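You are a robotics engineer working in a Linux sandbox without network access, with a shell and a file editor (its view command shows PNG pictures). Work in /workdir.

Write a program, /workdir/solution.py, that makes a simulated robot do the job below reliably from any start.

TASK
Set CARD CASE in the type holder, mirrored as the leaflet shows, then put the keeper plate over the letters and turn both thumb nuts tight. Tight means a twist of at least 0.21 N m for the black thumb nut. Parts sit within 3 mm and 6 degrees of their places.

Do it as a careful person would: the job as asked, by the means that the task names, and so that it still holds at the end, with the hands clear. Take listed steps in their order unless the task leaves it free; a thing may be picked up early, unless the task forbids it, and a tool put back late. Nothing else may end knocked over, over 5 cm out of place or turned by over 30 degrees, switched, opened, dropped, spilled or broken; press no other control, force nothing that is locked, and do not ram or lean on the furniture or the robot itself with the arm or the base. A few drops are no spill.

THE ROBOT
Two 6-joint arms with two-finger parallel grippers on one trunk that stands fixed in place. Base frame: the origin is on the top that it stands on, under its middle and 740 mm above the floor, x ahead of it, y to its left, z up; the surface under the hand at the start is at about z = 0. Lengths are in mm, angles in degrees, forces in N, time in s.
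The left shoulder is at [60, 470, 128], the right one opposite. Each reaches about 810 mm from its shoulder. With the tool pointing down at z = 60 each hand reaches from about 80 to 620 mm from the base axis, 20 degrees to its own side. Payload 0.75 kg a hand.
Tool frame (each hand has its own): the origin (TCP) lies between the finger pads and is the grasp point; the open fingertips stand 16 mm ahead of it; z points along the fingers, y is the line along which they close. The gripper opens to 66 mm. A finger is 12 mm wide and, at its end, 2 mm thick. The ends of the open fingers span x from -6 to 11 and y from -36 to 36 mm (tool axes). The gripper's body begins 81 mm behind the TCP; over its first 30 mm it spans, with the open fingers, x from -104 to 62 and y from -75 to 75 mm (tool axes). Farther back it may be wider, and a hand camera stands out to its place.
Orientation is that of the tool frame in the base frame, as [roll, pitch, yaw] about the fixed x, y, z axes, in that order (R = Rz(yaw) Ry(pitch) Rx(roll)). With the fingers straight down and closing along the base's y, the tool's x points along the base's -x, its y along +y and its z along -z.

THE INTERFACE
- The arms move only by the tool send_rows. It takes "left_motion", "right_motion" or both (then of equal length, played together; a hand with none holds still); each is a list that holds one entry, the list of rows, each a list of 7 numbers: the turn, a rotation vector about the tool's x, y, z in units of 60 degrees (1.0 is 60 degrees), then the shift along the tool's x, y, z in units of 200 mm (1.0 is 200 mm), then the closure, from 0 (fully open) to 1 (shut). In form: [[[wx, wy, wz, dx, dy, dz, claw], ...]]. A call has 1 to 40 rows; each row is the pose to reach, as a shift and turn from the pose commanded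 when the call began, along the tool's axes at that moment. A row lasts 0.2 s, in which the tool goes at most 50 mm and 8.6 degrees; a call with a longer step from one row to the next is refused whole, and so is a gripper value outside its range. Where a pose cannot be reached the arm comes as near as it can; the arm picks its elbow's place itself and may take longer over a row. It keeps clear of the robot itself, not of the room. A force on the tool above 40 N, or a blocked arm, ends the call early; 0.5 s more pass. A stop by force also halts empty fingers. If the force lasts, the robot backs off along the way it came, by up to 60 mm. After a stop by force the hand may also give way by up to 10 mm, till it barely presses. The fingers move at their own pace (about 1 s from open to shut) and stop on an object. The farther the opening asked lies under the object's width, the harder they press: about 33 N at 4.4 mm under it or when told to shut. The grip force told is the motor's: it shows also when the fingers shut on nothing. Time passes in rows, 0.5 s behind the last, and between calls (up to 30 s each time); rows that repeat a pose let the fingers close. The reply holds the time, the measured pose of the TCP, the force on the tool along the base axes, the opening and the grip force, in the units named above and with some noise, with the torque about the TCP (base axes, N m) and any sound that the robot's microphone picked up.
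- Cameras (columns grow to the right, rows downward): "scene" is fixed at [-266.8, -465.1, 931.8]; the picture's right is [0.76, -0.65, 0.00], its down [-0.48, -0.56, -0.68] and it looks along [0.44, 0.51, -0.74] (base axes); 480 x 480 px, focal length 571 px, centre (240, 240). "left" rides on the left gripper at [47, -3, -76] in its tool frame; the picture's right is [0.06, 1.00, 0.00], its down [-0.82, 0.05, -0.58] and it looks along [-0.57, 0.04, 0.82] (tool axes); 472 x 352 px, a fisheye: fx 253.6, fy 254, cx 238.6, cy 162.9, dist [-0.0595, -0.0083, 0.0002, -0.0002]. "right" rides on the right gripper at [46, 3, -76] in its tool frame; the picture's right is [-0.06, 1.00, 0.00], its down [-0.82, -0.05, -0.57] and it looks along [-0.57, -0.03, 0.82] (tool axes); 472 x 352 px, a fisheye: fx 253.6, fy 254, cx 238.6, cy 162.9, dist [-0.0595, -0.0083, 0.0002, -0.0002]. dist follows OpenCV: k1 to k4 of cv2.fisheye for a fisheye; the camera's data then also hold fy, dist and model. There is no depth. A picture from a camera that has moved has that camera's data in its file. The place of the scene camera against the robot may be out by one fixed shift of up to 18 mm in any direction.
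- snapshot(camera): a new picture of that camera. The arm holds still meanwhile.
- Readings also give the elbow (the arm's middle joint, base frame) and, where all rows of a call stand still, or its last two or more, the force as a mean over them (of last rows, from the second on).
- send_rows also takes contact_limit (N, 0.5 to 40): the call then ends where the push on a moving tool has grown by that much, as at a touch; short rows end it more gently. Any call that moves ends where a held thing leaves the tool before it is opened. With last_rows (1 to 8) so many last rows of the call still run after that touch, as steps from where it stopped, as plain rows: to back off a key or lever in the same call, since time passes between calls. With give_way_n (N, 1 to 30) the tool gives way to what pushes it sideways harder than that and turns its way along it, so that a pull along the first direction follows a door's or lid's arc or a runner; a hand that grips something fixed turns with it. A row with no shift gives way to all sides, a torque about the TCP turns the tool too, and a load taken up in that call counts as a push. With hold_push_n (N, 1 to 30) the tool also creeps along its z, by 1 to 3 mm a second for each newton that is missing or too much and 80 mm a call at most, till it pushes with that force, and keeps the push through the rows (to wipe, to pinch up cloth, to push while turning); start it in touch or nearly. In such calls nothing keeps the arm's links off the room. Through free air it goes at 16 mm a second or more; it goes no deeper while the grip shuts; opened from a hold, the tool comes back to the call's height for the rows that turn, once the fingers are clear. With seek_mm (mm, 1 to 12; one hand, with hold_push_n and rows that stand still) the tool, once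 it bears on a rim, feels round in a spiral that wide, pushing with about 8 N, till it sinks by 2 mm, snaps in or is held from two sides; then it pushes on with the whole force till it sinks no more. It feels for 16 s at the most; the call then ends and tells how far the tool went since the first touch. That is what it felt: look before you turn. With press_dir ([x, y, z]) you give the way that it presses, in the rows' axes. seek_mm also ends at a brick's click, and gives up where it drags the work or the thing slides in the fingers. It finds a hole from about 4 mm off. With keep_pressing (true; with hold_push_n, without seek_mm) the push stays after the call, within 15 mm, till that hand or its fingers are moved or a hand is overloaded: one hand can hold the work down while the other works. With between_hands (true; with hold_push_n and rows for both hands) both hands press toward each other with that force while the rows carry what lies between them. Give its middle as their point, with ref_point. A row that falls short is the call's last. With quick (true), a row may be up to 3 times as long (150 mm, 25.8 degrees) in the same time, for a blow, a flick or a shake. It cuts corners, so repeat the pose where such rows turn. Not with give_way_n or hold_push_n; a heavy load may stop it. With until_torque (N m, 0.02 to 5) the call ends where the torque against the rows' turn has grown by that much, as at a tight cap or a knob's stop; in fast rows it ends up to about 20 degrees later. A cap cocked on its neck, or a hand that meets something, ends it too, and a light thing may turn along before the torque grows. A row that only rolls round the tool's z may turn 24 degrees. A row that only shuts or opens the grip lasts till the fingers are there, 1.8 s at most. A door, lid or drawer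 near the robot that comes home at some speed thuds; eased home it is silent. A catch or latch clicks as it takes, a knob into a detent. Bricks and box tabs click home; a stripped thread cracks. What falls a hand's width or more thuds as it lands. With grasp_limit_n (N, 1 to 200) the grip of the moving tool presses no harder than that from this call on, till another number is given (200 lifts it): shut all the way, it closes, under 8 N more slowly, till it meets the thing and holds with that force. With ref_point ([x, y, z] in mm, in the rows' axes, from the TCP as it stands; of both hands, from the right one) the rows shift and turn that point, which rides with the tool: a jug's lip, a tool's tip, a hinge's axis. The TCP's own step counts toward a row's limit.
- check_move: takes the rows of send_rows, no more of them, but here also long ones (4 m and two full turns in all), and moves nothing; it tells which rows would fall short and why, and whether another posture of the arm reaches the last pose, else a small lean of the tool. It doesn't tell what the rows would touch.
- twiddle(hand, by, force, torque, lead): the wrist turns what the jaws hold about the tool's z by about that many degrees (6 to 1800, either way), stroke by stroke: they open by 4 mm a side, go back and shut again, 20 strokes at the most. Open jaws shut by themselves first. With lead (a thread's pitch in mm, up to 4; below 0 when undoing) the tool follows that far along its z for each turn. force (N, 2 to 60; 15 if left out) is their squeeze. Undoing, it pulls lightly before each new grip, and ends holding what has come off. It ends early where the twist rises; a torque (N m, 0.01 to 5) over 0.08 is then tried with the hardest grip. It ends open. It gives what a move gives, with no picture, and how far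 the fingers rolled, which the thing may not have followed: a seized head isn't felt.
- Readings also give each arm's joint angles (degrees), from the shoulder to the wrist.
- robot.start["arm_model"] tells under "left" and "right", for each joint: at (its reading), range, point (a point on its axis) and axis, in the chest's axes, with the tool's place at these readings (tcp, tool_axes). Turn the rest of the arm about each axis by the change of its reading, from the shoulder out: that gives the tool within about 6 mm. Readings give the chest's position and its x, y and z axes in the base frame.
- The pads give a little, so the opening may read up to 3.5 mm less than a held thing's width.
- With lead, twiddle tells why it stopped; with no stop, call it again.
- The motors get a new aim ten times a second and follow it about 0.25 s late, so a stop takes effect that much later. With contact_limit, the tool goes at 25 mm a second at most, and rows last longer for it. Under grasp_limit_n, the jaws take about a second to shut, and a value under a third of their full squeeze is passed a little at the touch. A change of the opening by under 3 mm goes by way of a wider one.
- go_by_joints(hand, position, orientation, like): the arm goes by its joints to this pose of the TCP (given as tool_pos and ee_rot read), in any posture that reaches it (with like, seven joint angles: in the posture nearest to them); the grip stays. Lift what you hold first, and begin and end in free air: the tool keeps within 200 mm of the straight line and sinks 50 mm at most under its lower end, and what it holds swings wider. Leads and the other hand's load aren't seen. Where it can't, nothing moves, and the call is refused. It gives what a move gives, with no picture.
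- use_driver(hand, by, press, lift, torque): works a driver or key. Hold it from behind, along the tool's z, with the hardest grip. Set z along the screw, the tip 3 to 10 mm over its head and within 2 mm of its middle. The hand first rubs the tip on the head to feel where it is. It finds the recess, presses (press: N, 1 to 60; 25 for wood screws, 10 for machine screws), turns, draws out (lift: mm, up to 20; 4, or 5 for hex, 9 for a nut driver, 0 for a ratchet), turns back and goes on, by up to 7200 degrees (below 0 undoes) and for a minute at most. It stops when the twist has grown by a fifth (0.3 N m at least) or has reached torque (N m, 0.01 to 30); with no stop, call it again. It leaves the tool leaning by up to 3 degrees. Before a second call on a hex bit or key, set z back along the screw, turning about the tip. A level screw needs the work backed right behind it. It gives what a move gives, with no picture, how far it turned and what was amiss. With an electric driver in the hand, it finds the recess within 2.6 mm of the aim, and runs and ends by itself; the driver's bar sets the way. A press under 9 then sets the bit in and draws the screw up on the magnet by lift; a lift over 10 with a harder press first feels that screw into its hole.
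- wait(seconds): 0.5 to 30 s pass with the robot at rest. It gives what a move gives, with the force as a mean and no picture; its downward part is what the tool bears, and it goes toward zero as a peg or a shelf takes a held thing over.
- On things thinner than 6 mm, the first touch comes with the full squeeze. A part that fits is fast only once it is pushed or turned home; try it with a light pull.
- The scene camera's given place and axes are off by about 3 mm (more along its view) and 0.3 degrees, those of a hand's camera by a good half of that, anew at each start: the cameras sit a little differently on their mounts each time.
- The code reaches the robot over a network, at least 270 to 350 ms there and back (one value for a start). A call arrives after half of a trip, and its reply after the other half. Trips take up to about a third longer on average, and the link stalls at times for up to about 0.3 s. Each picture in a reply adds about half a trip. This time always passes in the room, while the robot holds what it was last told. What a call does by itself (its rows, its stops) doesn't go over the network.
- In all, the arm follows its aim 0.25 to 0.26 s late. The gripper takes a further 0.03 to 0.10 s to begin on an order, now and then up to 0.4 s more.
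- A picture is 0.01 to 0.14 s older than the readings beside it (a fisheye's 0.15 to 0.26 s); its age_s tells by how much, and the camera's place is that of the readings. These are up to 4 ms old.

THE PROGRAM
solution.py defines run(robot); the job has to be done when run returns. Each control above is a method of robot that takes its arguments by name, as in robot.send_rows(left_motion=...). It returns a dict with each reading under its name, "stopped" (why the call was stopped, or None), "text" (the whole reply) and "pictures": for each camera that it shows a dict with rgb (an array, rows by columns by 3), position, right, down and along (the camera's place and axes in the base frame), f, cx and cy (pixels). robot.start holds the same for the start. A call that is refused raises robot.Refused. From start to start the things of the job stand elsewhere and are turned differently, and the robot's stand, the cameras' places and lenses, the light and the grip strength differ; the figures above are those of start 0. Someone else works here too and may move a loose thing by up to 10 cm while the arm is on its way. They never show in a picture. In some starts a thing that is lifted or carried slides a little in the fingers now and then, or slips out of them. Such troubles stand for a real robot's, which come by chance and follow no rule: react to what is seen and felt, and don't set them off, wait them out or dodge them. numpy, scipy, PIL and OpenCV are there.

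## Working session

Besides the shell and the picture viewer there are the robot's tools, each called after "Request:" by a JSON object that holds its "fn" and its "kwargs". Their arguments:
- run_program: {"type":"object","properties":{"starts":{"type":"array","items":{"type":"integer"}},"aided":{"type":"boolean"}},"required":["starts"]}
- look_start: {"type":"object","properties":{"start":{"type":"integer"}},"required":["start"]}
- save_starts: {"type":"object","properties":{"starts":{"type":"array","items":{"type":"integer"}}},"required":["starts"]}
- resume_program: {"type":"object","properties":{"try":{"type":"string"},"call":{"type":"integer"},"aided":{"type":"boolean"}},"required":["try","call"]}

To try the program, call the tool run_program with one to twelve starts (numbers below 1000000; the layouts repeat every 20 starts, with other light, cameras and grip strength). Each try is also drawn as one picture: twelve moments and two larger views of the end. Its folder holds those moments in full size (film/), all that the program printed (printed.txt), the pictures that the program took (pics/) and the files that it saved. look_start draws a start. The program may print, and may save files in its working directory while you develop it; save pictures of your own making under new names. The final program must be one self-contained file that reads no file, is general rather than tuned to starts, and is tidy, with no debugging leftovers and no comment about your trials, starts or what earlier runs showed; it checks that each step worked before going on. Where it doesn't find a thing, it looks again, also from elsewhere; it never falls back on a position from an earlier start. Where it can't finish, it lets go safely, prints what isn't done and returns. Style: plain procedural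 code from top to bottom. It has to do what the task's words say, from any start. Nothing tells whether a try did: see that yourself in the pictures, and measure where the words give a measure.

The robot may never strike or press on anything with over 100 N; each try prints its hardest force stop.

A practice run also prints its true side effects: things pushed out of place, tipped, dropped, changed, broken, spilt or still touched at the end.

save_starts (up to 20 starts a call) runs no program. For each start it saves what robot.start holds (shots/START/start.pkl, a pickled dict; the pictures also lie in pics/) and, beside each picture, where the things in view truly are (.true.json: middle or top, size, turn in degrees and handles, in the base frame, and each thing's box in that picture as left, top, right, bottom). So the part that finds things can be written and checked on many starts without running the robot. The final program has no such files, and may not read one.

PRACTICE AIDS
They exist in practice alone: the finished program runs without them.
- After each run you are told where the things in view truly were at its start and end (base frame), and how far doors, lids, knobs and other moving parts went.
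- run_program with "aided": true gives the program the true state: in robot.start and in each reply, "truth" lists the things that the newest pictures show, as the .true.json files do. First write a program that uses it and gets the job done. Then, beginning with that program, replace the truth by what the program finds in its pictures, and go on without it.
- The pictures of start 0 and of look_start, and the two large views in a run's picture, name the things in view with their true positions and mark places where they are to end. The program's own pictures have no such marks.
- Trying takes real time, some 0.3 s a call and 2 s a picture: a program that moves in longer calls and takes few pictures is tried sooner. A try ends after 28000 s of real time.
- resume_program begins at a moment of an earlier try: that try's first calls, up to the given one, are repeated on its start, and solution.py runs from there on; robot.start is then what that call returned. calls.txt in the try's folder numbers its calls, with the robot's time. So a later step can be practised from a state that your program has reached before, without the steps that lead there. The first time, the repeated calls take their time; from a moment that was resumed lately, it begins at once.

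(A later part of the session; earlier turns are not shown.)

```bash
cd /workdir && cat src/d_cal.py src/e_*.py
```

```text
# ---------------------------------------------------------------------------------------------
# Getting to know the arms and the table

def fit_fingers(view):
    """Finds how the camera truly sits on the hand, from the edges of the fingers."""
    arm, edges = view["arm"], []
    for a, b, into, count in (((-1.29, -0.07, 16.3), (-19.39, 4.96, -34), (1, 1, 0), 20),
                              ((-1.29, -0.07, 16.3), (8.59, -0.07, 16.3), (0, 1, 0), 5),
                              ((8.59, 1.84, 16.3), (16.54, 19.59, -24), (-1, 0, -0.3), 20)):
        for point in np.linspace(a, b, count + 2)[1:-1] + (0, view["width"] / 2, 0):
            edge = np.r_[point, np.subtract(b, a) / 50, into]
            edges += [edge, edge * np.tile((1, -1, 1), 3)]
    seen, _, share = fit_edges(view, inv(arm["told_mount"]), [(np.array(edges), view["light"], None)],
                               (3, 3, 3, 0.01, 0.01, 0.01), (14, 10, 6, 4, 3, 2))
    return share, inv(seen)


def survey(arm):
    """Pictures of the arm's half of the table, from above everything on it; each time from elsewhere."""
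    views = []
    for bearing, radius in next(arm["lookouts"]):
        glide(arm, aloft(arm, bearing, radius), pace=30, opening=WIDEST)
        views.append(look(arm))
    glide(arm, aloft(arm), pace=30)
    return views


def fit_mount(arm, views):
    fits = sorted((fit_fingers(view) for view in views if view["arm"] is arm), key=lambda fit: -fit[0])[:3]
    arm["mount"] = arm["finger_mount"] = fits[0][1]
    arm["mount"][:3, 3] = np.median([mount[:3, 3] for _, mount in fits], axis=0)


HOLDER_EDGES = outline([box(*HOLDER_HALF)] + [box(SLOT_HALF_WIDTH, half, x)
                                               for half, x in zip(SLOT_HALF_LENGTH, SLOT_X)], HOLDER_TOP, 2.5)


def fit_holder(view, guess, search):
    """Looks for the holder within search mm of the guess; notes it in the view if it is found."""
    guesses, doubt = [guess], (2, 2, 2, 1, 1, 1)
    if search:
        plan = plan_view(view, 1.0 * view["grey"] - view["table"], guess @ shift(z=HOLDER_TOP), search + 100, 2.0)
        pattern = 2 * stencil([box(*HOLDER_HALF)], (54, 98), 2.0) - 1
        rough = guess @ match(plan, 2.0, pattern, range(-14, 15, 2))[1]
        guesses, doubt = [guess] + [rough @ shift(y=y) for y in (-12, -6, 0, 6, 12)], (10, 10, 10, 4, 4, 4)
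    parts = [(HOLDER_EDGES, view["light"], view["grey"])]
    seen, spread, share = max((fit_edges(view, inv(camera(view)) @ pose, parts, doubt, (7, 5, 4, 3, 2, 2))
                               for pose in guesses), key=lambda fit: fit[2])
    view["share"] = share  # dbg
    if share > (0.55 if search else 0.18):
        sight = np.r_[inv(seen)[:3, 3], 0, 0, 0]
        slack = np.diag([0.002 * norm(sight)] * 3 + [0.2, 0.4, 0.12]) ** 2
        slack += np.outer(sight, sight) * (norm(sight) / 50000) ** 2
        view["holder"] = seen, inv(np.linalg.cholesky(spread + slack))
    return "holder" in view


def calibrate(world):
    """Joint offsets, camera mounts and the holder's place that agree best with all its sightings."""
    doubt = np.array([1.5, 0.7, 0.7, 4, 4, 4, 0.3, 0.3, 0.3, 0.2, 0.2, 0.2])

    def misfit(numbers):
        world["holder"] = shift(*numbers[:2]) @ turn("z", numbers[2])
        for arm, own in zip(world["arms"], numbers[3:].reshape(2, 12) * doubt):
            arm["offsets"], arm["mount"] = own[:6], from_six(own[6:]) @ arm["finger_mount"]
        errors = [view["holder"][1] @ to_six(inv(camera(view) @ view["holder"][0]) @ world["holder"])
                  for view in world["sightings"]]
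        return np.concatenate([error / (1 + error @ error / 30) ** 0.25 for error in errors] + [numbers[3:]])

    world["numbers"] = least_squares(misfit, world["numbers"], method="lm", max_nfev=300).x
    misfit(world["numbers"])
    world["fixed"] = [make_thing("holder", world["holder"])]


def find_holder(world, views):
    middle = shift(250, 0, 0)
    found = [view for view in views if fit_holder(view, middle, 250)]
    places = [camera(view) @ view["holder"][0] for view in found]
    if not found:
        raise Setback("the type holder is not to be seen")
    place = min(places, key=lambda a: sum(min(apart(a, b), 100) for b in places))
    world["sightings"] = [view for view, other in zip(found, places) if apart(place, other) < 110]
    world["numbers"] = np.r_[place[:2, 3], heading(place[:, 0]), np.zeros(24)]
    calibrate(world)


def aimed_at(arm, spot, yaw, tilt, distance):
    """The tool pose whose camera has the spot that far off, a little above its middle."""
    pose = downward(yaw, tilt)
    return shift(*spot - apply(pose @ arm["mount"] @ turn("x", 8), (0, 0, distance))) @ pose


def study_holder(world, arm):
    """Calibrates the arm by looking at the holder from several sides."""
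    seen, top = 0, apply(world["holder"], (0, 0, HOLDER_TOP))
    for swing, tilt, distance in ((0, 0, 230), (0, -15, 180), (50, 10, 180), (90, 15, 190), (0, 20, 170),
                                  (-50, 10, 180), (-90, 15, 190)):
        yaw = inward(arm, world["holder"]) + swing
        poses = [aimed_at(arm, top, yaw, tilt - less, distance + less) for less in (0, 12, 24, 32)]
        if any(travel(world, arm, pose) for pose in poses):
            view = look(arm)
            if fit_holder(view, world["holder"], 50):
                world["sightings"].append(view)
                calibrate(world)
                seen += 1
    if seen < 2:
        raise Setback(f"the {arm['name']} hand can't make out the type holder")


TABLE, TABLE_HALF, TABLE_STEP = shift(300, 0, 0), 600, 2.0


def mosaic(views, name, z):
    """For each place on the table: in what share of the pictures that show it a material lies there."""
    plane = TABLE @ shift(z=z)
    layers = sum(plan_view(view, np.dstack([view[name], view["clear"]]), plane, TABLE_HALF, TABLE_STEP)
                 for view in views)
    return layers[..., 0] / np.maximum(layers[..., 1], 0.5)


def find_leaflet(views):
    bare = mosaic(views, "table", 0) > 0.1
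    plan = np.where(bare, -1, mosaic(views, "grey", 0))[::2, ::2].astype(np.float32)
    pattern = 2 * stencil([box(30, LEAFLET_HALF_WIDTH, 30)], (50, LEAFLET_HALF_WIDTH + 30), 2 * TABLE_STEP) - 1
    return TABLE @ match(plan, 2 * TABLE_STEP, pattern, range(-24, 25, 2))[1]


def get_ready(world):
    """Calibrates both arms and finds holder and leaflet. Returns the pictures of the table."""
    right = world["arms"][1]
    glide(right, aloft(right, 45, 200), aloft(right), pace=30)
    views = []
    for arm in world["arms"]:
        views += survey(arm)
        fit_mount(arm, views)
    find_holder(world, [classify(view) for view in views])
    for arm in world["arms"]:
        world["leaflet"] = find_leaflet(views)
        study_holder(world, arm)
    world["leaflet"] = find_leaflet(views)
    return views


# ---------------------------------------------------------------------------------------------
# Finding the things

def peer(world, spot, distance, tilts):
    """Yields pictures of a spot from one side after another, the best placed first."""
    for arm in by_nearness(world, shift(*spot)):
        for swing in (0, 90, -90, 45, -45, 135, -135):
            for tilt in tilts:
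                pose = aimed_at(arm, spot, inward(arm, shift(*spot)) + swing, tilt, distance)
                if travel(world, arm, above(pose, max(0.0, 82 - pose[2, 3])), opening=WIDEST):
                    yield look(arm)
                    break


def match_glyph(view, guess, kinds, search, angles):
    """For each kind of letter: score, kind and pose of its best fit near the guess; the best first."""
    plan = plan_view(view, view["rgb"][..., 0], guess @ shift(z=FACE_TOP), search + 10, 0.5)
    fits = []
    for kind in kinds:
        pattern = cv2.GaussianBlur(stencil(GLYPH[kind], (WIDTH[kind] / 2, BODY_HALF), 0.5), (0, 0), 1.0)
        score, pose = match(plan, 0.5, pattern[1:-1, 2:-2], angles, cv2.TM_CCOEFF_NORMED)
        fits.append((score, kind, guess @ pose))
    return sorted(fits, key=lambda fit: -fit[0])


def turned_away(view, pose, edges):
    """Which edge points belong to sides that the camera doesn't see."""
    return np.sum((edges[:, :3] - (inv(pose) @ camera(view))[:3, 3]) * edges[:, 6:], axis=1) > 0


def fit_letter(view, kind, guess, doubt):
    """Fits a block by its letter and by the rim of the side that faces the camera."""
    quarter = round(heading((inv(guess) @ camera(view))[:3, 3]) / 90)
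    half = (WIDTH[kind] / 2, FOOT_HALF)
    out, across, top = half[quarter % 2], half[1 - quarter % 2], (half[0], BODY_HALF)[quarter % 2]
    side = [(out, y, 0, 0, 1, 0, 0, 0, -1) for y in np.linspace(-5.5, 5.5, 10)]
    side += [(top, y, BODY_TOP, 0, 1, 0, -1, 0, 0) for y in np.linspace(-5, 5, 10)]
    side += [(out, way * across, z, 0, 0, 1, 0, way, 0) for way in (1, -1) for z in np.linspace(2, 10, 6)]
    side = apply(turn("z", 90 * quarter), np.reshape(side, (-1, 3))).reshape(-1, 9)
    parts = [(outline(GLYPH[kind], FACE_TOP, 1.3), view["light"], None), (side, -view["bluish"], view["brass"])]
    seen, _, share = fit_edges(view, inv(camera(view)) @ guess, parts, doubt, (4, 3, 2.5, 2, 2))
    return camera(view) @ seen, share


def spot_under(thing):
    """The upright pose on the table under the thing's middle."""
    return level(thing["pose"] @ shift(z=thing["middle"]), 0)


def read_letter(view, thing):
    """Reads the letter that stands near the thing's last known place. Returns whether there is one."""
    fits = match_glyph(view, spot_under(thing), GLYPH, 12, range(0, 360, 5))
    score, kind, pose = fits[0]
    say("read", thing["kind"], [(round(s, 2), k) for s, k, _ in fits[:2]], to_six(pose)[[0, 1, 5]])
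    if score < 0.84 or score - fits[1][0] < 0.08 or thing["kind"] not in (None, kind):
        return False
    if kind == "N" and pose[1, 0] > 0:  # It reads the same either way up, so keep to one way.
        pose = pose @ turn("z", 180)
    thing.update(make_thing("letter", fit_letter(view, kind, pose, (2, 2, 0.01, 0.01, 0.01, 5))[0], kind))
    return True


PLATE_EDGES = outline([box(*PLATE_HALF), box(*WINDOW_HALF, WINDOW_X), box(*WINDOW_HALF, -WINDOW_X),
                       ring(4.4, STUD_Y), ring(4.4, -STUD_Y)], PLATE_THICK, 2.0)


def fit_plate(view, guess, search, doubt):
    layer = 2.0 * view["blue"] - view["clear"]
    plan = plan_view(view, layer, guess @ shift(z=PLATE_THICK), search + 95, 2.0)
    rough = guess @ match(plan, 2.0, 2 * stencil([box(*PLATE_HALF)], (44, 92), 2.0) - 1, range(-12, 13, 2))[1]
    parts = [(PLATE_EDGES, view["bluish"], view["blue"])]
    seen, _, share = max((fit_edges(view, inv(camera(view)) @ pose, parts, doubt, (12, 8, 5, 3, 2, 2))
                          for pose in (guess, rough)), key=lambda fit: fit[2])
    return camera(view) @ seen, share


def fit_nut(view, guess, search, doubt):
    if search:
        layer = 2.0 * (view["black"] | view["grey"]) - view["clear"]
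        plan = plan_view(view, layer, guess @ shift(z=NUT_TOP - 4), search + 20, 1.0)
        guess = guess @ match(plan, 1.0, 2 * stencil([ring(NUT_RADIUS + 1)], (20, 20), 1.0) - 1, [0])[1]
    edges = outline([ring(NUT_RADIUS - 0.15)], NUT_TOP, 1.4)
    edges[~turned_away(view, guess, edges), 2] = NUT_WAIST
    seen, _, share = fit_edges(view, inv(camera(view)) @ guess, [(edges, -view["vivid"], view["clear"])],
                               doubt, (8, 6, 4, 3, 3))
    return camera(view) @ seen, share


def read_nut(view, thing):
    """Finds the upright nut, an even face round a dark hole, near the thing's last known place."""
    pose, share = fit_nut(view, spot_under(thing), 15, (3, 3, 0.01, 0.01, 0.01, 0.01))
    face = cv2.GaussianBlur(1 - stencil([ring(3.6)], (8.5, 8.5), 0.5), (0, 0), 1.5)
    top = above(pose, NUT_TOP) @ turn("z", heading((inv(pose) @ camera(view))[:, 3]))
    score, hole = match(plan_view(view, view["light"], top, 13, 0.5), 0.5, face, [0], cv2.TM_CCOEFF_NORMED)
    fan = np.array([[(x, y, 0) for x, y in ring(radius)[3:14]] for radius in np.arange(0, 11.6, 0.5)])
    shades = sample(view["light"], project(view, apply(inv(camera(view)) @ top @ hole, fan))).mean(axis=1)
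    shades -= shades[:4].mean()
    say("read nut", share, score, float(shades[15:].min() / shades[11:14].mean()), pose[:2, 3])
    if share < 0.35 or score < 0.55 or shades[15:].min() < 0.8 * shades[11:14].mean():
        return False
    thing["pose"] = pose
    return True


def read_upright(view, thing):
    return read_letter(view, thing) if thing["sort"] == "letter" else read_nut(view, thing)


def evidence(view, sort):
    """For each pixel: 1 where it speaks for a thing of this sort, -1 where against."""
    if sort == "plate":
        return np.float32(view["blue"]) - (view["table"] | view["brass"] | view["grey"])
    if sort == "letter":
        return np.float32(view["brass"]) - (view["table"] | view["blue"] | view["grey"])
    return np.float32(view["dull"] * (view["clear"] & ~view["brass"] & ~(view["grey"] & (view["light"] > 105))))


def climb(sights, centre, shape, sizes):
    """Nudges the shape's middle till its silhouettes cover the most evidence. Returns score, middle and shape."""
    def score(middle):
        pose, total = middle @ shift(z=-shape["middle"]), 0.0
        for view, back, layer in sights:
            mask = silhouette(view, back @ pose, shape["parts"])
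            x, y, width, height = cv2.boundingRect(mask)
            total += np.sum(mask[y:y + height, x:x + width] * layer[y:y + height, x:x + width])
        return total

    best = score(centre)
    for size in sizes:
        for nudge in np.vstack([np.eye(6), -np.eye(6)]) * size * (1, 1, 1, 5, 5, 5):
            trial = score(centre @ from_six(nudge))
            if trial > best:
                best, centre = trial, centre @ from_six(nudge)
    return best, centre, shape


def fit_fallen_plate(views, thing):
    """Finds from its silhouettes how the plate lies, also aslant. Returns whether it is there."""
    sights = [(view, inv(camera(view)), evidence(view, "plate")) for view in views]
    shape, middle = make_thing("plate with windows", None), level(thing["pose"], HOLDER_TOP)
    fits = [climb(sights, middle @ shift(x, 0, z) @ turn("y", tilt), shape, (6, 4, 4, 2, 2))
            for x, z in box(8, 10) for tilt in range(-60, 61, 30)]
    best, centre, _ = max((climb(sights, centre, shape, (2, 1, 1, 1, 0.5, 0.5, 0.5, 0.3, 0.3, 0.15))
                           for _, centre, _ in sorted(fits, key=lambda fit: -fit[0])[:5]), key=lambda fit: fit[0])
    pose = centre @ shift(z=-shape["middle"])
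    thing["pose"] = level(pose, pose[2, 3]) if lean(pose) < 4 else pose
    area = sum(np.sum(silhouette(view, back @ pose, shape["parts"]) * view["clear"]) for view, back, _ in sights)
    say("fallen plate", centre[:3, 3], "lean", lean(centre), heading(centre[:, 1]), float(best / area))
    return best > 0.5 * area


def fit_shape(views, thing):
    """Finds from its silhouettes how a letter block or a nut lies, whichever side is up.

    Returns whether there is such a thing.
    """
    sort, down = thing["sort"], shift(z=-thing["middle"])
    sights = [(view, inv(camera(view)), evidence(view, sort)) for view in views]
    grid = np.mgrid[-20:21:2, -20:21:2, 6:51:2].reshape(3, 1, -1).T + np.r_[thing["pose"][:2, 3], 0]
    votes = sum(sample(cv2.GaussianBlur(layer, (0, 0), 9), project(view, apply(back, grid)))
                for view, back, layer in sights)
    middle = shift(*grid[votes.argmax(), 0])
    fits = [climb(sights, middle @ turn("z", yaw) @ turn(axis, tilt), thing, (2, 1.5))
            for axis, tilt in (("x", 0), ("x", 180), ("x", 90), ("y", 90), ("y", 45), ("x", 135))
            for yaw in range(0, 360, 30)]
    fits = [climb(sights, centre, make_thing(sort, None, width=width), (2, 1.5, 1, 1, 0.6, 0.6, 0.3, 0.3))
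            for _, centre, _ in sorted(fits, key=lambda fit: -fit[0])[:8] for width in (13.4, 15.4, 17.2)]
    best, centre, shape = max(fits, key=lambda fit: fit[0] * (1 + 0.04 * fit[1][:2, 2] @ thing["pose"][:2, 2]))
    masks = [silhouette(view, back @ centre @ down, shape["parts"]) for view, back, _ in sights]
    spill = [np.mean(layer[abs(ndimage.distance_transform_edt(mask == 0) - 5) < 2.5] > 0)
             for mask, (_, _, layer) in zip(masks, sights)]
    thing.update(shape, pose=centre @ down)
    say("shape", sort, centre[:3, 3], "lean", lean(centre), centre[:3, 2], shape["width"], best / np.sum(masks), np.array(spill), [(round(f[0] / best, 3), round(lean(f[1]))) for f in sorted(fits, key=lambda fit: -fit[0]) if f[1][:3, 2] @ centre[:3, 2] < 0.8][:1])
    if sort == "nut":
        rest_nut(views, thing)
    elif lean(centre) < 15 and thing["pose"][2, 3] < 3:
        thing["pose"] = spot_under(thing)
    return best > 0.35 * np.sum(masks) and np.median(spill) < 0.3


def rest_nut(views, thing):
    """Takes a nut's rough pose to the nearest in which it can rest: upright, upside down or on its rim."""
    centre = thing["pose"] @ shift(z=thing["middle"])
    flat, on_table = abs(centre[2, 2]) > 0.55, centre[2, 3] < 18
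    if on_table:
        height, tilt = (thing["middle"], 180) if flat else (NUT_RADIUS, 90)
        centre = shift(*centre[:2, 3], height) @ turn("z", heading(centre[:, 2])) @ turn("y", tilt)
    elif flat:
        centre = level(centre, centre[2, 3])
    thing["pose"] = centre @ shift(z=-thing["middle"])
    for view in views:
        if on_table and read_nut(view, thing):
            break


def locate(view, thing):
    """Brings the pose of a thing at rest up to date. Returns whether it is still about there."""
    if thing["sort"] == "plate" and lean(thing["pose"]) < 8:
        pose, share = max((fit_plate(view, above(thing["pose"], z), 25, (4, 4, 6, 4, 4, 3))
                           for z in (0, -14, 14)), key=lambda fit: fit[1])
        say("locate", thing["sort"], share, to_six(inv(thing["pose"]) @ pose))
        if share > 0.35:
            thing["pose"] = level(pose, pose[2, 3]) if lean(pose) < 2.5 else pose
        return share > 0.35
    if on_its_foot(thing):
        return read_upright(view, thing)
    mask = silhouette(view, inv(camera(view)) @ thing["pose"], thing["parts"])
    return np.sum(mask * evidence(view, thing["sort"])) > 0.2 * np.sum(mask * view["clear"])


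def on_its_foot(thing):
    """Whether the thing stands upright on the table itself."""
    return lean(thing["pose"]) < 1 and abs(thing["pose"][2, 3]) < 1


def astray(world, plate):
    """Whether the loose plate leans on something or lies against the holder."""
    rim = apply(plate["pose"], PLATE_EDGES[:, :3]) * (1, 1, 0)
    return lean(plate["pose"]) > 4 or gap(world["fixed"][:1], rim).min() < 10


def in_hand(view, thing, held):
    """The pose in the tool's axes of the thing between the fingers, or None if it isn't seen there."""
    hand = camera(view) @ inv(view["arm"]["mount"])
    slides = np.where(abs(held[1, :3]) > 0.7, 0.0, 1.0)
    if thing["sort"] == "letter":
        score, _, guess = match_glyph(view, hand @ held, thing["kind"], 8, [0])[0]
        pose, share = fit_letter(view, thing["kind"], guess, np.r_[0.5 + 2 * slides, 6 - 5.8 * slides])
        good = score > 0.5 and share > 0.45
    elif thing["sort"] == "plate":
        pose, share = fit_plate(view, hand @ held, 15, np.r_[1 + 3 * slides, 5 - 4 * slides])
        good = share > 0.2
    else:
        guess = shift(*(hand @ held)[:3, 3]) @ turn("z", heading(hand[:, 1]))
        pose, share = fit_nut(view, guess, 0, (1, 2.3, 2.3, 0.01, 0.01, 0.01))
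        good = share > 0.2
    say("in hand", thing["sort"], share, (inv(hand) @ pose - held)[:3, 3], lean(pose), (inv(hand) @ pose)[:3, 3], view["width"])
    return inv(hand) @ pose if good else None


def examine(world, thing):
    """Finds out from close by what the thing is and how it lies. Returns whether it is there."""
    spot, others = apply(thing["pose"], (0, 0, thing["middle"])), standing(world, thing)
    if thing["sort"] == "plate":
        views = peer(world, spot, 220, (20, 0, -20))
        first = list(islice(views, 1))
        there = any(locate(view, thing) for view in first) and lean(thing["pose"]) < 4
        if first and not there:
            there = fit_fallen_plate(first + list(islice(views, 2)), thing)
    else:
        views = islice(peer(world, spot, 165, (20, 0, -20) if thing["sort"] == "letter" else (5, -10, -25)), 2)
        there = gap(others, np.r_[spot[:2], 15]) > 4 and any(read_upright(view, thing) for view in views)
        if not there:
            views = [without(view, others) for view in islice(peer(world, spot, 175, (-10, 5, 20, -25)), 3)]
            there = len(views) > 1 and fit_shape(views, thing)
    thing["sure"] = there
    return there


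def likeness(views, sort, z):
    """For each place on the table: how much it looks like a letter block or a nut at that height."""
    layer = mosaic(views, "brass", z) if sort == "letter" else mosaic(views, "black", z)
    if sort == "nut" and z < HOLDER_TOP:
        layer += mosaic(views, "grey", z)
    rim = stencil([ring(28), ring(21)], (32, 32), TABLE_STEP)
    rim /= rim.sum()
    stands_out = z > HOLDER_TOP or cv2.filter2D(mosaic(views, "table", z), -1, rim) > 0.25
    return stands_out * (cv2.GaussianBlur(layer, (0, 0), 5.5 / TABLE_STEP) - cv2.filter2D(layer, -1, rim))


def unknown_things(world, views):
    """Rough places of what looks like a letter block or a nut and isn't accounted for."""
    found, known = [], standing(world)
    views = [without(view, known) for view in views]
    flat = [thing for thing in known if thing["sort"] in ("holder", "plate")]
    for sort, z in (("letter", 12), ("nut", 9), ("letter", 30), ("nut", 34)):
        scores = likeness(views, sort, z)
        peaks = np.argwhere((scores == ndimage.maximum_filter(scores, 11)) & (scores > 0.45))
        for row, column in sorted(peaks.tolist(), key=lambda at: -scores[at[0], at[1]]):
            pose = TABLE @ shift(column * TABLE_STEP - TABLE_HALF, row * TABLE_STEP - TABLE_HALF)
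            (x, y), (behind, aside, _) = pose[:2, 3], apply(inv(world["leaflet"]), pose[:3, 3])
            if (x > -35 and abs(y) < 560 and np.hypot(x, y) > 55 and apart(pose, world["holder"]) < 600
                    and behind < (LEAFLET_DEPTH if abs(aside) > LEAFLET_HALF_WIDTH + 15 else 0)
                    and (gap(flat, (x, y, 15)) < 8) == (z > HOLDER_TOP)
                    and all(norm(arm["shoulder"][:2] - (x, y)) > 108 for arm in world["arms"])
                    and all(apart(pose, other["pose"]) > 16 for other in found)):
                found.append(make_thing(sort, pose))
                found[-1]["pose"] = above(pose, z - found[-1]["middle"])
    return found


def still_there(views, thing):
    """Whether the pictures of the table show the thing where it was last seen."""
    shares = []
    for view in views:
        mask = silhouette(view, inv(camera(view)) @ thing["pose"], thing["parts"]) & view["clear"]
        if mask.sum() > 80:
            shares.append(view["table"][mask > 0].mean())
    return bool(shares) and np.median(shares) < 0.25


def take_stock(world, views):
    """Brings the list of loose things up to date; what is new or has moved is examined."""
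    world["loose"] = [thing for thing in world["loose"] if thing["sure"] and still_there(views, thing)]
    if not any(thing["sort"] == "plate" for thing in standing(world)):
        plan, pattern = mosaic(views, "blue", REST_TOP), stencil([box(*PLATE_HALF)], (44, 92), TABLE_STEP)
        pose = TABLE @ match(plan, TABLE_STEP, 2 * pattern - 1, range(-90, 90, 4))[1]
        plate = make_thing("plate", above(pose, REST_TOP))
        if examine(world, plate):
            world["loose"].append(plate)
            if len(world["fixed"]) == 1:
                world["fixed"].append(make_thing("rest", level(plate["pose"], 0)))
    for thing in sorted(unknown_things(world, views), key=lambda thing: thing["pose"][1, 3]):
        if examine(world, thing) and gap(world["loose"], apply(thing["pose"], (0, 0, thing["middle"]))) > 0:
            world["loose"].append(thing)
            if thing["kind"] and thing["kind"] not in "".join(WORDS):
                world["spares"].setdefault(thing["kind"], dict(thing))
    say([(t["kind"] or t["sort"], *t["pose"][:3, 3].round().astype(int).tolist(), round(lean(t["pose"]))) for t in world["loose"]])
```

```bash
cd /workdir && cat src/f_*.py src/h_run.py src/dbg.py src/full.py src/t8.py src/t9.py dev.py
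```

```text
# ---------------------------------------------------------------------------------------------
# Handling

HOVER = 58.0


def grip_at(z, yaw, tilt, width, back=0.0):
    """A grip: the tool's pose in the thing's axes, with the fingertips at height z, and the width held."""
    pose = turn("z", yaw) @ shift(back, 0, z) @ downward(0, tilt) @ shift(*-FINGERTIP)
    return {"pose": pose, "width": width}


def setting_grips(thing, arm):
    """Across the body, the camera on the arm's side of the row, no finger over the neighbour."""
    back = max(0.0, 7.5 - thing["width"] / 2)
    return [grip_at(16.0, 90 + 90 * arm["side"], tilt, 2 * BODY_HALF, back) for tilt in (-10, -4)]


def nut_grips(thing, arm, tilts=(0,)):
    facing = inward(arm, thing["pose"]) - heading(thing["pose"][:, 0])
    return [grip_at(NUT_WAIST - 1, facing + swing, tilt, 2 * NUT_RADIUS, 0.0 if tilt else FINGERTIP[0])
            for tilt in tilts for swing in (0, 45, -45, 90, -90, 135, -135)]


def plate_grips(backs):
    return [grip_at(2.5, yaw, tilt, 2 * PLATE_HALF[0], back)
            for back in backs for tilt in (-10, -20, 0, 10, -30, 20) for yaw in (90, -90)]


def bar_grips(plate):
    """Grips on the bar between the plate's windows, the hand leaning as the plate does or less."""
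    grips = [grip_at(-1.5, yaw, tilt, 2 * BAR_HALF, back)
             for back in (0, 16, -16) for tilt in (0, -15, 15, -30, 30) for yaw in (90, -90)]
    return [{**grip, "pose": shift(z=PLATE_THICK / 2) @ turn("y", skew) @ grip["pose"]}
            for skew in np.copysign((0, 15, 25), plate["pose"][2, 0]) for grip in grips]


def fallen_grips(thing, tilts):
    """Grips about the middle of a letter block or a nut that lies anyhow."""
    pose, grips = thing["pose"], []
    if thing["sort"] == "letter":
        height, across = (21.0, BODY_HALF) if lean(pose) < 40 else (10.0, FOOT_HALF)
        axes = [(pose[:3, 1], 2 * across), (pose[:3, 0], thing["width"])]
    else:
        height, swings = 10.0, (90,) if 20 < lean(pose) < 160 else (90, 0, 45, 135)
        axes = [(turn("z", heading(pose[:, 2]) + swing)[:3, 0], 2 * NUT_RADIUS) for swing in swings]
    for tilt in tilts:
        for closing, width in ((way * axis, width) for axis, width in axes for way in (1, -1)):
            if abs(closing[2]) < 0.72:
                hand = shift(*apply(pose, (0, 0, height))) @ turn("z", heading(closing) + 90)
                hand = hand @ turn("x", -np.degrees(np.arcsin(closing[2]))) @ downward(0, tilt)
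                hand = hand @ shift(*(0, 0, 3.5) - FINGERTIP)
                hand = above(hand, max(0.0, lowest(thing, pose) + 1.8 - apply(hand, FINGER[:4])[:, 2].min()))
                grips.append({"pose": inv(pose) @ hand, "width": width})
    return grips


def carrying_grips(thing, arm):
    if thing["sort"] == "plate":
        across, on_bar = plate_grips((0, 30, -30, 50, -50)), bar_grips(thing)
        return across + on_bar if lean(thing["pose"]) < 15 else on_bar + across
    if not on_its_foot(thing):
        return fallen_grips(thing, (0, -15, 15, -30))
    if thing["sort"] == "nut":
        return nut_grips(thing, arm, (0, -15, 12, -28))
    spans = (2 * BODY_HALF, thing["width"])
    return [grip_at(16.0 + abs(tilt) / 20, 90 * k, tilt, spans[k % 2])
            for tilt in (0, -12, 12, -25, 22, -38) for k in (0, 2, 1, 3)]


def lowest(thing, pose):
    return apply(pose, np.vstack(thing["parts"]))[:, 2].min()


def grounded(thing, pose):
    """The pose, shifted so that the thing touches the table under the origin."""
    pose = shift(*-apply(pose, (0, 0, thing["middle"]))) @ pose
    return above(pose, -lowest(thing, pose))


def opening_for(world, thing, grip):
    """How wide the fingers can open round the thing without meeting another; None if there's no room."""
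    for opening in (min(WIDEST, grip["width"] + 12), grip["width"] + 6):
        finger = FINGER + (0, opening / 2, 0)
        points = apply(thing["pose"] @ grip["pose"], np.vstack([finger, finger * (1, -1, 1)]))
        if gap(standing(world, thing), points).min() > 1.5 and points[:, 2].min() > -2:
            return opening
    return None


def check_load(arm, view=None):
    """Measures how the thing lies in the fingers now, and returns that."""
    load = arm["load"]
    held = in_hand(view or look(arm), load["thing"], load["held"]) if load["upright"] else load["held"]
    if held is None or arm["width"] < 8:
        raise Setback(f"the {load['thing']['sort']} is not in the fingers as it should be")
    load["held"] = held
    return held


def pick(world, arm, thing, grips):
    """Lifts the thing with the first grip that the arm can take. Returns whether there was one."""
    for grip in grips:
        goal, opening = thing["pose"] @ grip["pose"], opening_for(world, thing, grip)
        if opening and travel(world, arm, above(goal, HOVER), [goal], opening):
            thing["sure"] = locate(look(arm), thing)
            if not thing["sure"]:
                raise Setback(f"the {thing['sort']} is not where it was")
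            goal = thing["pose"] @ grip["pose"]
            if allowed(arm, around(goal, 3)):
                break
    else:
        return False
    thing["sure"], upright = False, thing["sort"] == "plate" or on_its_foot(thing)
    near = shift(*18 * thing["pose"][:3, 2]) @ goal if thing["sort"] == "plate" else above(goal, 18)
    glide(arm, above(near, 17), near)
    settle(arm, near, 2.0)
    glide(arm, goal, pace=6)
    settle(arm, goal)
    if upright and thing["sort"] == "nut":
        seen = in_hand(look(arm), thing, inv(tool(arm)) @ thing["pose"])
        if seen is not None:
            thing["pose"][:3, 3] += np.clip((tool(arm) @ seen - thing["pose"])[:3, 3], -4, 4)
            goal = thing["pose"] @ grip["pose"]
            settle(arm, goal, 1.5)
    set_fingers(arm, 0.0, grasp_limit_n=200)
    held = inv(grip["pose"])
    held[[0, 2], 3] = (inv(tool(arm)) @ thing["pose"])[[0, 2], 3]
    say("pick", arm["name"], thing["kind"] or thing["sort"], "width", arm["width"], grip["width"], "tilt", 180 - lean(goal), grip["pose"][:3, 3])
    if abs(arm["width"] + 1.1 - grip["width"]) > (2.0 if upright else 6.0):
        raise Setback(f"the fingers missed the {thing['sort']}")
    arm["load"] = {"thing": thing, "held": held, "upright": upright}
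    glide(arm, above(goal, HOVER + 5))
    return True


def let_go(arm, by=12.0):
    """Opens the fingers and draws the hand up."""
    set_fingers(arm, arm["width"] + by)
    arm["load"] = None
    glide(arm, above(tool(arm), 18), pace=5)
    glide(arm, above(tool(arm), HOVER - 18))


def free_place(world, thing, rest, holds):
    """A bare place for the thing, turned as rest but for its yaw, where each (arm, grip) has room."""
    rest = grounded(thing, rest)
    if not all(off_table(rest @ hold) for _, hold in holds):
        return None
    spots = np.array([(x, y, 10.0) for x in range(110, 460, 15) for y in range(-360, 361, 15)])
    gaps = gap(standing(world, thing), spots) - (95 if thing["sort"] == "plate" else 30)
    reaches = np.array([norm(spots[:, :2] - arm["shoulder"][:2], axis=1) for arm, _ in holds])
    costs = reaches.max(axis=0) / 10 - np.minimum(gaps, 20) + norm(spots - thing["pose"][:3, 3], axis=1) / 20
    fit = (gaps > 0) & (norm(spots, axis=1) > 160) & np.all((reaches > 250) & (reaches < 620), axis=0)
    for x, y, _ in spots[fit][np.argsort(costs[fit])][:150]:
        places = [shift(x, y) @ turn("z", yaw) @ rest for yaw in range(0, 360, 30)]
        for place in sorted(places, key=lambda place: abs(joints(holds[-1][0], place @ holds[-1][1])[5])):
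            if all(room(world, arm, above(place @ hold, height)) > 25
                   for arm, hold in holds for height in (HOVER + 20, 0)):
                return place
    return None


def put_down(world, arm, place):
    """Sets the held thing on the table and notes how it lies there."""
    thing, upright = arm["load"]["thing"], arm["load"]["upright"]
    goal = place @ inv(arm["load"]["held"])
    if not travel(world, arm, above(goal, HOVER), [above(goal, 5)]):
        raise Setback("there is no way to the free place")
    goal = place @ inv(check_load(arm))
    glide(arm, above(goal, 6))
    glide(arm, above(goal, -1.5), pace=3, free=False)
    thing["pose"] = level(tool(arm) @ arm["load"]["held"] @ shift(z=thing["middle"]), 0)
    let_go(arm)
    thing["sure"] = upright
    if not upright and not examine(world, thing):
        raise Setback(f"the {thing['sort']} is not where it was put")


def move_aside(world, thing, rest, *next_holds):
    """Carries the thing to a free place where it can then be taken by any given (arm, grip)."""
    for arm in by_nearness(world, thing["pose"]):
        for grip in carrying_grips(thing, arm):
            if can_take(world, arm, thing, grip):
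                place = free_place(world, thing, rest, [(arm, grip["pose"]), *next_holds])
                if place is not None and pick(world, arm, thing, [grip]):
                    say("relay", arm["name"], to_six(place)[[0, 1, 5]])
                    return put_down(world, arm, place)
    thing["sure"] = False
    raise Setback(f"the {thing['sort']} is out of reach")


def can_take(world, arm, thing, grip):
    goal = thing["pose"] @ grip["pose"]
    return all(room(world, arm, above(goal, z)) > 10 for z in (0, HOVER)) and opening_for(world, thing, grip)


def fetch(world, thing, arm, grips_for):
    """Gets the thing into the hand, by way of a free place if the hand can't take it where it is."""
    for _ in range(3):
        if pick(world, arm, thing, grips_for(thing, arm)):
            return
        move_aside(world, thing, np.eye(4), (arm, grips_for(thing, arm)[0]["pose"]))
    raise Setback(f"the {thing['sort']} is out of reach")


def raisings(thing):
    """Yields grips on a fallen thing, each with the more upright pose to which the hand can turn it."""
    pose = thing["pose"]
    for most in (84, 76, 70):
        swing = min(lean(pose), most)
        for grip in fallen_grips(thing, sorted(range(-52, 37, 4), key=lambda t: abs(abs(t + 8) - swing / 2))):
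            closing = (pose @ grip["pose"])[:3, 1]
            for axis in (closing, -closing) if lean(pose) > 160 else (np.cross(pose[:3, 2], (0, 1e-9, 1)),):
                raised = grounded(thing, from_six(np.r_[0, 0, 0, swing * axis / norm(axis)]) @ pose)
                hand = raised @ grip["pose"]
                if off_table(pose @ grip["pose"]) and off_table(above(hand, -4)) and abs(hand[2, 1]) < 0.35:
                    yield grip, above(raised, max(0.0, 1.5 - apply(hand, FINGER[:4])[:, 2].min()))


def stand_up(world, thing):
    """Brings a letter block or a nut that has fallen back onto its foot, a quarter turn at a time."""
    for _ in range(6):
        ways = list(raisings(thing))
        if not ways:
            break
        for arm, (grip, raised) in product(by_nearness(world, thing["pose"]), ways):
            if can_take(world, arm, thing, grip):
                place = free_place(world, thing, raised, [(arm, grip["pose"])])
                if place is not None and pick(world, arm, thing, [grip]):
                    say("raise", arm["name"], place[:3, 3], lean(place))
                    put_down(world, arm, place)
                    break
        else:
            move_aside(world, thing, thing["pose"], (by_nearness(world, thing["pose"])[0], ways[0][0]["pose"]))
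        if on_its_foot(thing):
            return
    thing["sure"] = False
    raise Setback(f"a {thing['sort']} lies on its side")


def work_in(arm, goal, rim, push, wiggle=0.0):
    """Lowers the held thing past a rim that it meets so many mm above the goal.

    It is set down a little aside each time until it sinks; push is the height aimed at.
    """
    drift, highest = np.zeros(2), rim
    for aside in [(0, 0)] * 2 + ring(1.5)[::6] + [(0, 0)] + ring(3.0)[::4] + [(0, 0)]:
        spot = shift(*aside) @ goal
        glide(arm, above(spot, highest + 3), pace=6, free=False)
        settle(arm, above(spot, highest + 3), 0.8)
        glide(arm, shift(*-drift, push) @ spot, pace=2, free=False)
        drift = np.clip(drift + 0.4 * (tool(arm)[:2, 3] - spot[:2, 3]), -1.5, 1.5)
        for radius in (wiggle, 1.6 * wiggle, 0):
            height = tool(arm)[2, 3] - goal[2, 3]
            say("work in", np.array(aside), tool(arm)[:3, 3] - goal[:3, 3])
            if height < highest - 2.4:
                return
            if not radius:
                break
            follow(arm, [shift(x, y, push) @ spot for x, y in ring(radius)[::2]], free=False)
        highest = np.clip(height, highest, rim + 1.5)
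        glide(arm, above(tool(arm), 4), free=False)
    raise Setback(f"the {arm['load']['thing']['sort']} does not go down")


# ---------------------------------------------------------------------------------------------
# The job

def empty_hands(world):
    """Sets down whatever is held and takes both hands out of the way."""
    for arm in world["arms"]:
        if arm["load"]:
            set_fingers(arm, 0.0)
        if arm["width"] < 8:
            world["dropped"] |= arm["load"] is not None
            arm["load"] = None
        elif not arm["load"] and arm["opening"] < arm["width"] - 3:
            set_fingers(arm, arm["width"] + 9)
        if tool(arm)[2, 3] < 100:
            glide(arm, above(tool(arm), 110 - tool(arm)[2, 3]), free=False)
        if arm["load"]:
            thing, held = arm["load"]["thing"], arm["load"]["held"]
            rest, arm["load"]["upright"] = np.eye(4) if arm["load"]["upright"] else tool(arm) @ held, False
            place = free_place(world, thing, rest, [(arm, inv(held))])
            put_down(world, arm, thing["pose"] if place is None else place)
    for arm in world["arms"]:
        if not arm["parked"]:
            park(world, arm)


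def look_again(world):
    """Finds out anew what is in its place and where the rest lies."""
    empty_hands(world)
    views = [view for arm in world["arms"] for view in survey(arm)]
    plate, *nuts = world["seats"][-3:]
    for view in islice(peer(world, plate["pose"][:3, 3], 200, (15, 0, -15)), 1):
        plate["sure"] = plate["sure"] or plate_lies_flat(view, plate)
        for nut in nuts:
            nut["sure"] = nut["tight"] or (plate["sure"] and nut_height(view, nut) is not None)
    if not plate["sure"]:
        check_rows(world)
    take_stock(world, views)


def lacks_parts(world):
    """Whether more parts are missing than there are blocks whose letter can't be read yet."""
    needed = [name_of(seat) for seat in world["seats"] if not seat["sure"]]
    at_hand = [name_of(thing) for thing in world["loose"]]
    return sum(max(0, needed.count(name) - at_hand.count(name)) for name in set(needed)) > at_hand.count("letter")


def put_back(world, home):
    """Returns a spare letter to where it first stood, if something that fell has knocked it away."""
    arm = by_nearness(world, home["pose"])[0]
    for thing in world["loose"]:
        moved = apart(thing["pose"], home["pose"]) > 30 or angle_between(thing["pose"], home["pose"]) > 20
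        if world["dropped"] and thing["kind"] == home["kind"] and moved:
            grips = [grip for grip in carrying_grips(home, arm)
                     if room(world, arm, home["pose"] @ grip["pose"]) > 15]
            if grips:
                fetch(world, thing, arm, lambda *_: grips)
                put_down(world, arm, home["pose"])


def do_job(world):
    """Takes the steps that are still to be done."""
    for thing in world["loose"]:
        if thing["sort"] == "plate" and astray(world, thing):
            if lean(thing["pose"]) > 60:
                tip_over(world, thing)
            else:
                move_aside(world, thing, np.eye(4))
            look_again(world)
    for _ in LOOKOUTS[1:]:
        if lacks_parts(world):
            say("SETBACK lacks parts")
            look_again(world)
    for thing in world["loose"]:
        if thing["sort"] != "plate" and not on_its_foot(thing):
            stand_up(world, thing)
    *letters, plate, first_nut, second_nut = world["seats"]
    for seat in letters:
        if not seat["sure"]:
            set_letter(world, seat)
        for _ in range(2):
            if seat["gap"] > 2.3:
                close_up(world, seat)
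    if not plate["sure"]:
        check_rows(world)
        if not all(seat["sure"] for seat in letters):
            raise Setback("a letter has left its place")
        lay_plate(world, plate)
    for seat in (first_nut, second_nut):
        if not seat["sure"]:
            start_nut(world, seat)
        if not seat["tight"]:
            tighten_nut(world, seat)
    for home in world["spares"].values():
        put_back(world, home)


def worth_trying(reasons):
    """Whether to go on after these setbacks: not after very many, nor after five alike in a row."""
    return len(reasons) < 5 or (len(reasons) < 20 and len(set(reasons[-5:])) > 1)


def run(robot):
    world = {"arms": [make_arm(robot, "left", 1), make_arm(robot, "right", -1)],
             "fixed": [], "loose": [], "seats": [], "spares": {}, "dropped": False}
    W["world"] = world  # dbg
    reasons = []
    while worth_trying(reasons):
        try:
            if world["seats"]:
                look_again(world)
            else:
                views = get_ready(world)
                world["seats"] = plan_seats(world)
                take_stock(world, views)
            do_job(world)
            break
        except (Setback, robot.Refused, ValueError, cv2.error) as setback:
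            say("SETBACK", setback, traceback.format_exc() if not isinstance(setback, Setback) else "")
            reasons.append(str(setback))
    else:
        missing = [name_of(seat) for seat in world["seats"] if not seat.get("tight", seat["sure"])]
        print(f"Not done: {', '.join(missing) or 'the whole job'}. Reason: {reasons[-1]}.")
    for _ in range(3):
        try:
            return empty_hands(world)
        except (Setback, robot.Refused) as setback:
            reasons.append(str(setback))
    print(f"The hands are not clear. Reason: {reasons[-1]}.")




# ---- development only ----
import pickle, time, traceback
np.set_printoptions(suppress=True, linewidth=200, precision=2)
LOG, TXT, W = [], [], {}
def say(*a):
    TXT.append(f"[{W.get('n',0)} p{len(LOG)} {W.get('clock',0):.0f}s] " + ' '.join(str(np.round(x,2)) if isinstance(x,(float,np.ndarray)) else str(x) for x in a))
class Spy:
    def __init__(s, r): s.r = r; s.start = r.start; s.Refused = r.Refused
    def __getattr__(s, k):
        def call(**kw):
            o = getattr(s.r, k)(**kw)
            W['n'] = W.get('n', 0) + 1; W['clock'] = o.get('clock', W.get('clock', 0))
            if 'truth' in o and k == 'snapshot': W['truth'] = o['truth']
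            odd = [q for q in o if 'out of reach' in q or 'short' in q]
            if o.get('stopped') or odd: say(k, 'STOP' if k != 'check_move' else 'short', o.get('stopped'), [(q, str(o[q])[:160]) for q in odd])
            return o
        return call
_look = look
def look(arm):
    v = _look(arm)
    v['n'] = len(LOG)
    LOG.append(dict({k: v[k] for k in ('rgb','position','right','down','along','f','fy','cx','cy','dist','width','read')},
                    arm={k: np.copy(arm[k]) if isinstance(arm[k], np.ndarray) else arm[k] for k in ('name','side','shoulder','offsets','mount','told_mount','finger_mount')},
                    truth=W.get('truth'), by=[f.name for f in traceback.extract_stack()[-5:-1]], holder_pose=W['world'].get('holder')))
    return v
def dump():
    w = W['world']
    for l in LOG: l['rgb'] = cv2.imencode('.png', l['rgb'])[1]
    arms = [{k: v for k, v in a.items() if k not in ('robot', 'reply', 'lookouts')} for a in w.get('arms', [])]
    pickle.dump(dict(log=LOG, arms=arms, world={k: w[k] for k in w if k in ('holder','leaflet','numbers','loose','fixed','seats')}, extra=W.get('extra')), open('log.pkl', 'wb'))
    open('say.txt', 'w').write('\n'.join(TXT) + '\n')
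_examine = examine
def examine(world, thing):
    ok = _examine(world, thing)
    if W.get('truth') and not thing['kind']:
        c = apply(thing['pose'], (0, 0, thing['middle']))
        t = min(W['truth'], key=lambda t: norm(np.array(t['centre']) - c))
        say('   examined', ok, 'TRUE', t['name'], t['centre'], t['yaw'], t['tilt'])
    return ok
_run = run
def run(robot):
    try:
        _run(Spy(robot))
    except Exception:
        say(traceback.format_exc()); print(TXT[-1][-150:])
    dump()
_make_arm = make_arm
def saved(robot):
    import glob
    def dist(d): return abs(float(open(d + '/calls.txt').read().split('\n')[-2].split()[1]) - robot.start['clock'])
    d = min(glob.glob('/workdir/runs/024_start*'), key=dist)
    return pickle.load(open(d + '/log.pkl', 'rb'))
def make_arm(robot, name, side):
    W['saved'] = W.get('saved') or saved(robot)
    arm = dict(next(a for a in W['saved']['arms'] if a['name'] == name), robot=robot, lookouts=cycle(LOOKOUTS))
    note(arm, robot.start)
    return arm
def get_ready(world):
    world.update(W['saved']['world'], dropped=True)
    for t in list(world['loose']):
        if t['kind'] in ('N', 'P'):
            world['spares'][t['kind']] = dict(t)
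            arm = by_nearness(world, t['pose'])[0]
            if pick(world, arm, t, carrying_grips(t, arm)):
                put_down(world, arm, shift(-10, 20 * arm['side']) @ t['pose'] @ turn('z', 70))
    world['dropped'] = True
    raise Setback('test')
_travel = travel
DROPS = {'set_letter': 0, 'start_nut': 0}
def travel(world, arm, goal, then=(), opening=None):
    who = traceback.extract_stack()[-2].name
    if arm['load'] and who in DROPS:
        DROPS[who] += 1
        dice = np.random.default_rng(int(W['clock'] * 10))
        if (who, DROPS[who]) in (('set_letter', 2), ('set_letter', 7), ('start_nut', 1), ('start_nut', 3)):
            for _ in range(30):
                spot = shift(*dice.uniform(-1, 1, 2) * (30, 50), dice.uniform(0, 10)) @ goal
                if _travel(world, arm, spot):
                    say('DROP', who, (spot @ arm['load']['held'])[:3, 3] - world['holder'][:3, 3], 'holder', world['holder'][:2, 3])
                    set_fingers(arm, arm['width'] + 10); set_fingers(arm, 0.0)
                    raise Setback(f'test drop {who} {DROPS[who]}')
    return _travel(world, arm, goal, then, opening)
from core import *
import core,pickle,glob,sys,json
from mont import mont
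np.set_printoptions(suppress=True,linewidth=200,precision=2)
def load(d,final=True):
    o=pickle.load(open(f'/workdir/runs/{d}/log.pkl','rb'));arms={a['name']:a for a in o['arms']}
    for n,v in enumerate(o['log']):
        v['rgb']=cv2.imdecode(v['rgb'],1);v['n']=n
        if final:v['arm']=arms[v['arm']['name']]
    o["world"]["arms"]=o["arms"];return o
def bgr(v,g=1): return (255*(v['rgb'][...,::-1]/255.)**g).astype(np.uint8)
def paint(v):
    classify(v);im=np.zeros(v['rgb'].shape,np.uint8);im[v['clear']]=60
    for k,c in dict(table=(0,110,0),grey=(220,220,220),brass=(0,200,255),blue=(255,0,0),black=(255,0,255)).items(): im[v[k]]=c
    return im
def overlay(v,seen,E,sc=3,marks=None,pad=12,g=1):
    uv=project(v,apply(seen,E[:,:3]));im=cv2.resize(bgr(v,g),None,fx=sc,fy=sc,interpolation=cv2.INTER_CUBIC)
    for k,u in enumerate(uv): cv2.circle(im,tuple(np.round((u+.5)*sc-.5).astype(int).tolist()),1,(0,0,255) if marks is None or marks[k] else (255,0,0),-1)
    a=np.maximum((uv.min(0)-pad)*sc,0).astype(int);b=((uv.max(0)+pad)*sc).astype(int)
    return im[a[1]:b[1],a[0]:b[0]]
def finger_pts(w):
    P=np.vstack([np.linspace(a,b,n) for a,b,n in (((-1.29,-0.07,16.3),(-19.39,4.96,-34),20),((-1.29,-0.07,16.3),(8.59,-0.07,16.3),5),((8.59,1.84,16.3),(16.54,19.59,-24),20))])+(0,w/2,0)
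    return np.vstack([P,P*(1,-1,1)])
def dots(v,sets,sc=3,box=(150,20,330,200),g=.7):
    im=cv2.resize(bgr(v,g),None,fx=sc,fy=sc,interpolation=cv2.INTER_CUBIC)
    for X,c in zip(sets,((0,0,255),(255,0,0),(0,255,0),(255,0,255))):
        for u in project(v,X): cv2.circle(im,tuple(np.round((u+.5)*sc-.5).astype(int).tolist()),1,c,-1)
    return im[box[1]*sc:box[3]*sc,box[0]*sc:box[2]*sc]
core.say=lambda *a:print(*[np.round(x,2) if isinstance(x,float) else x for x in a])
```

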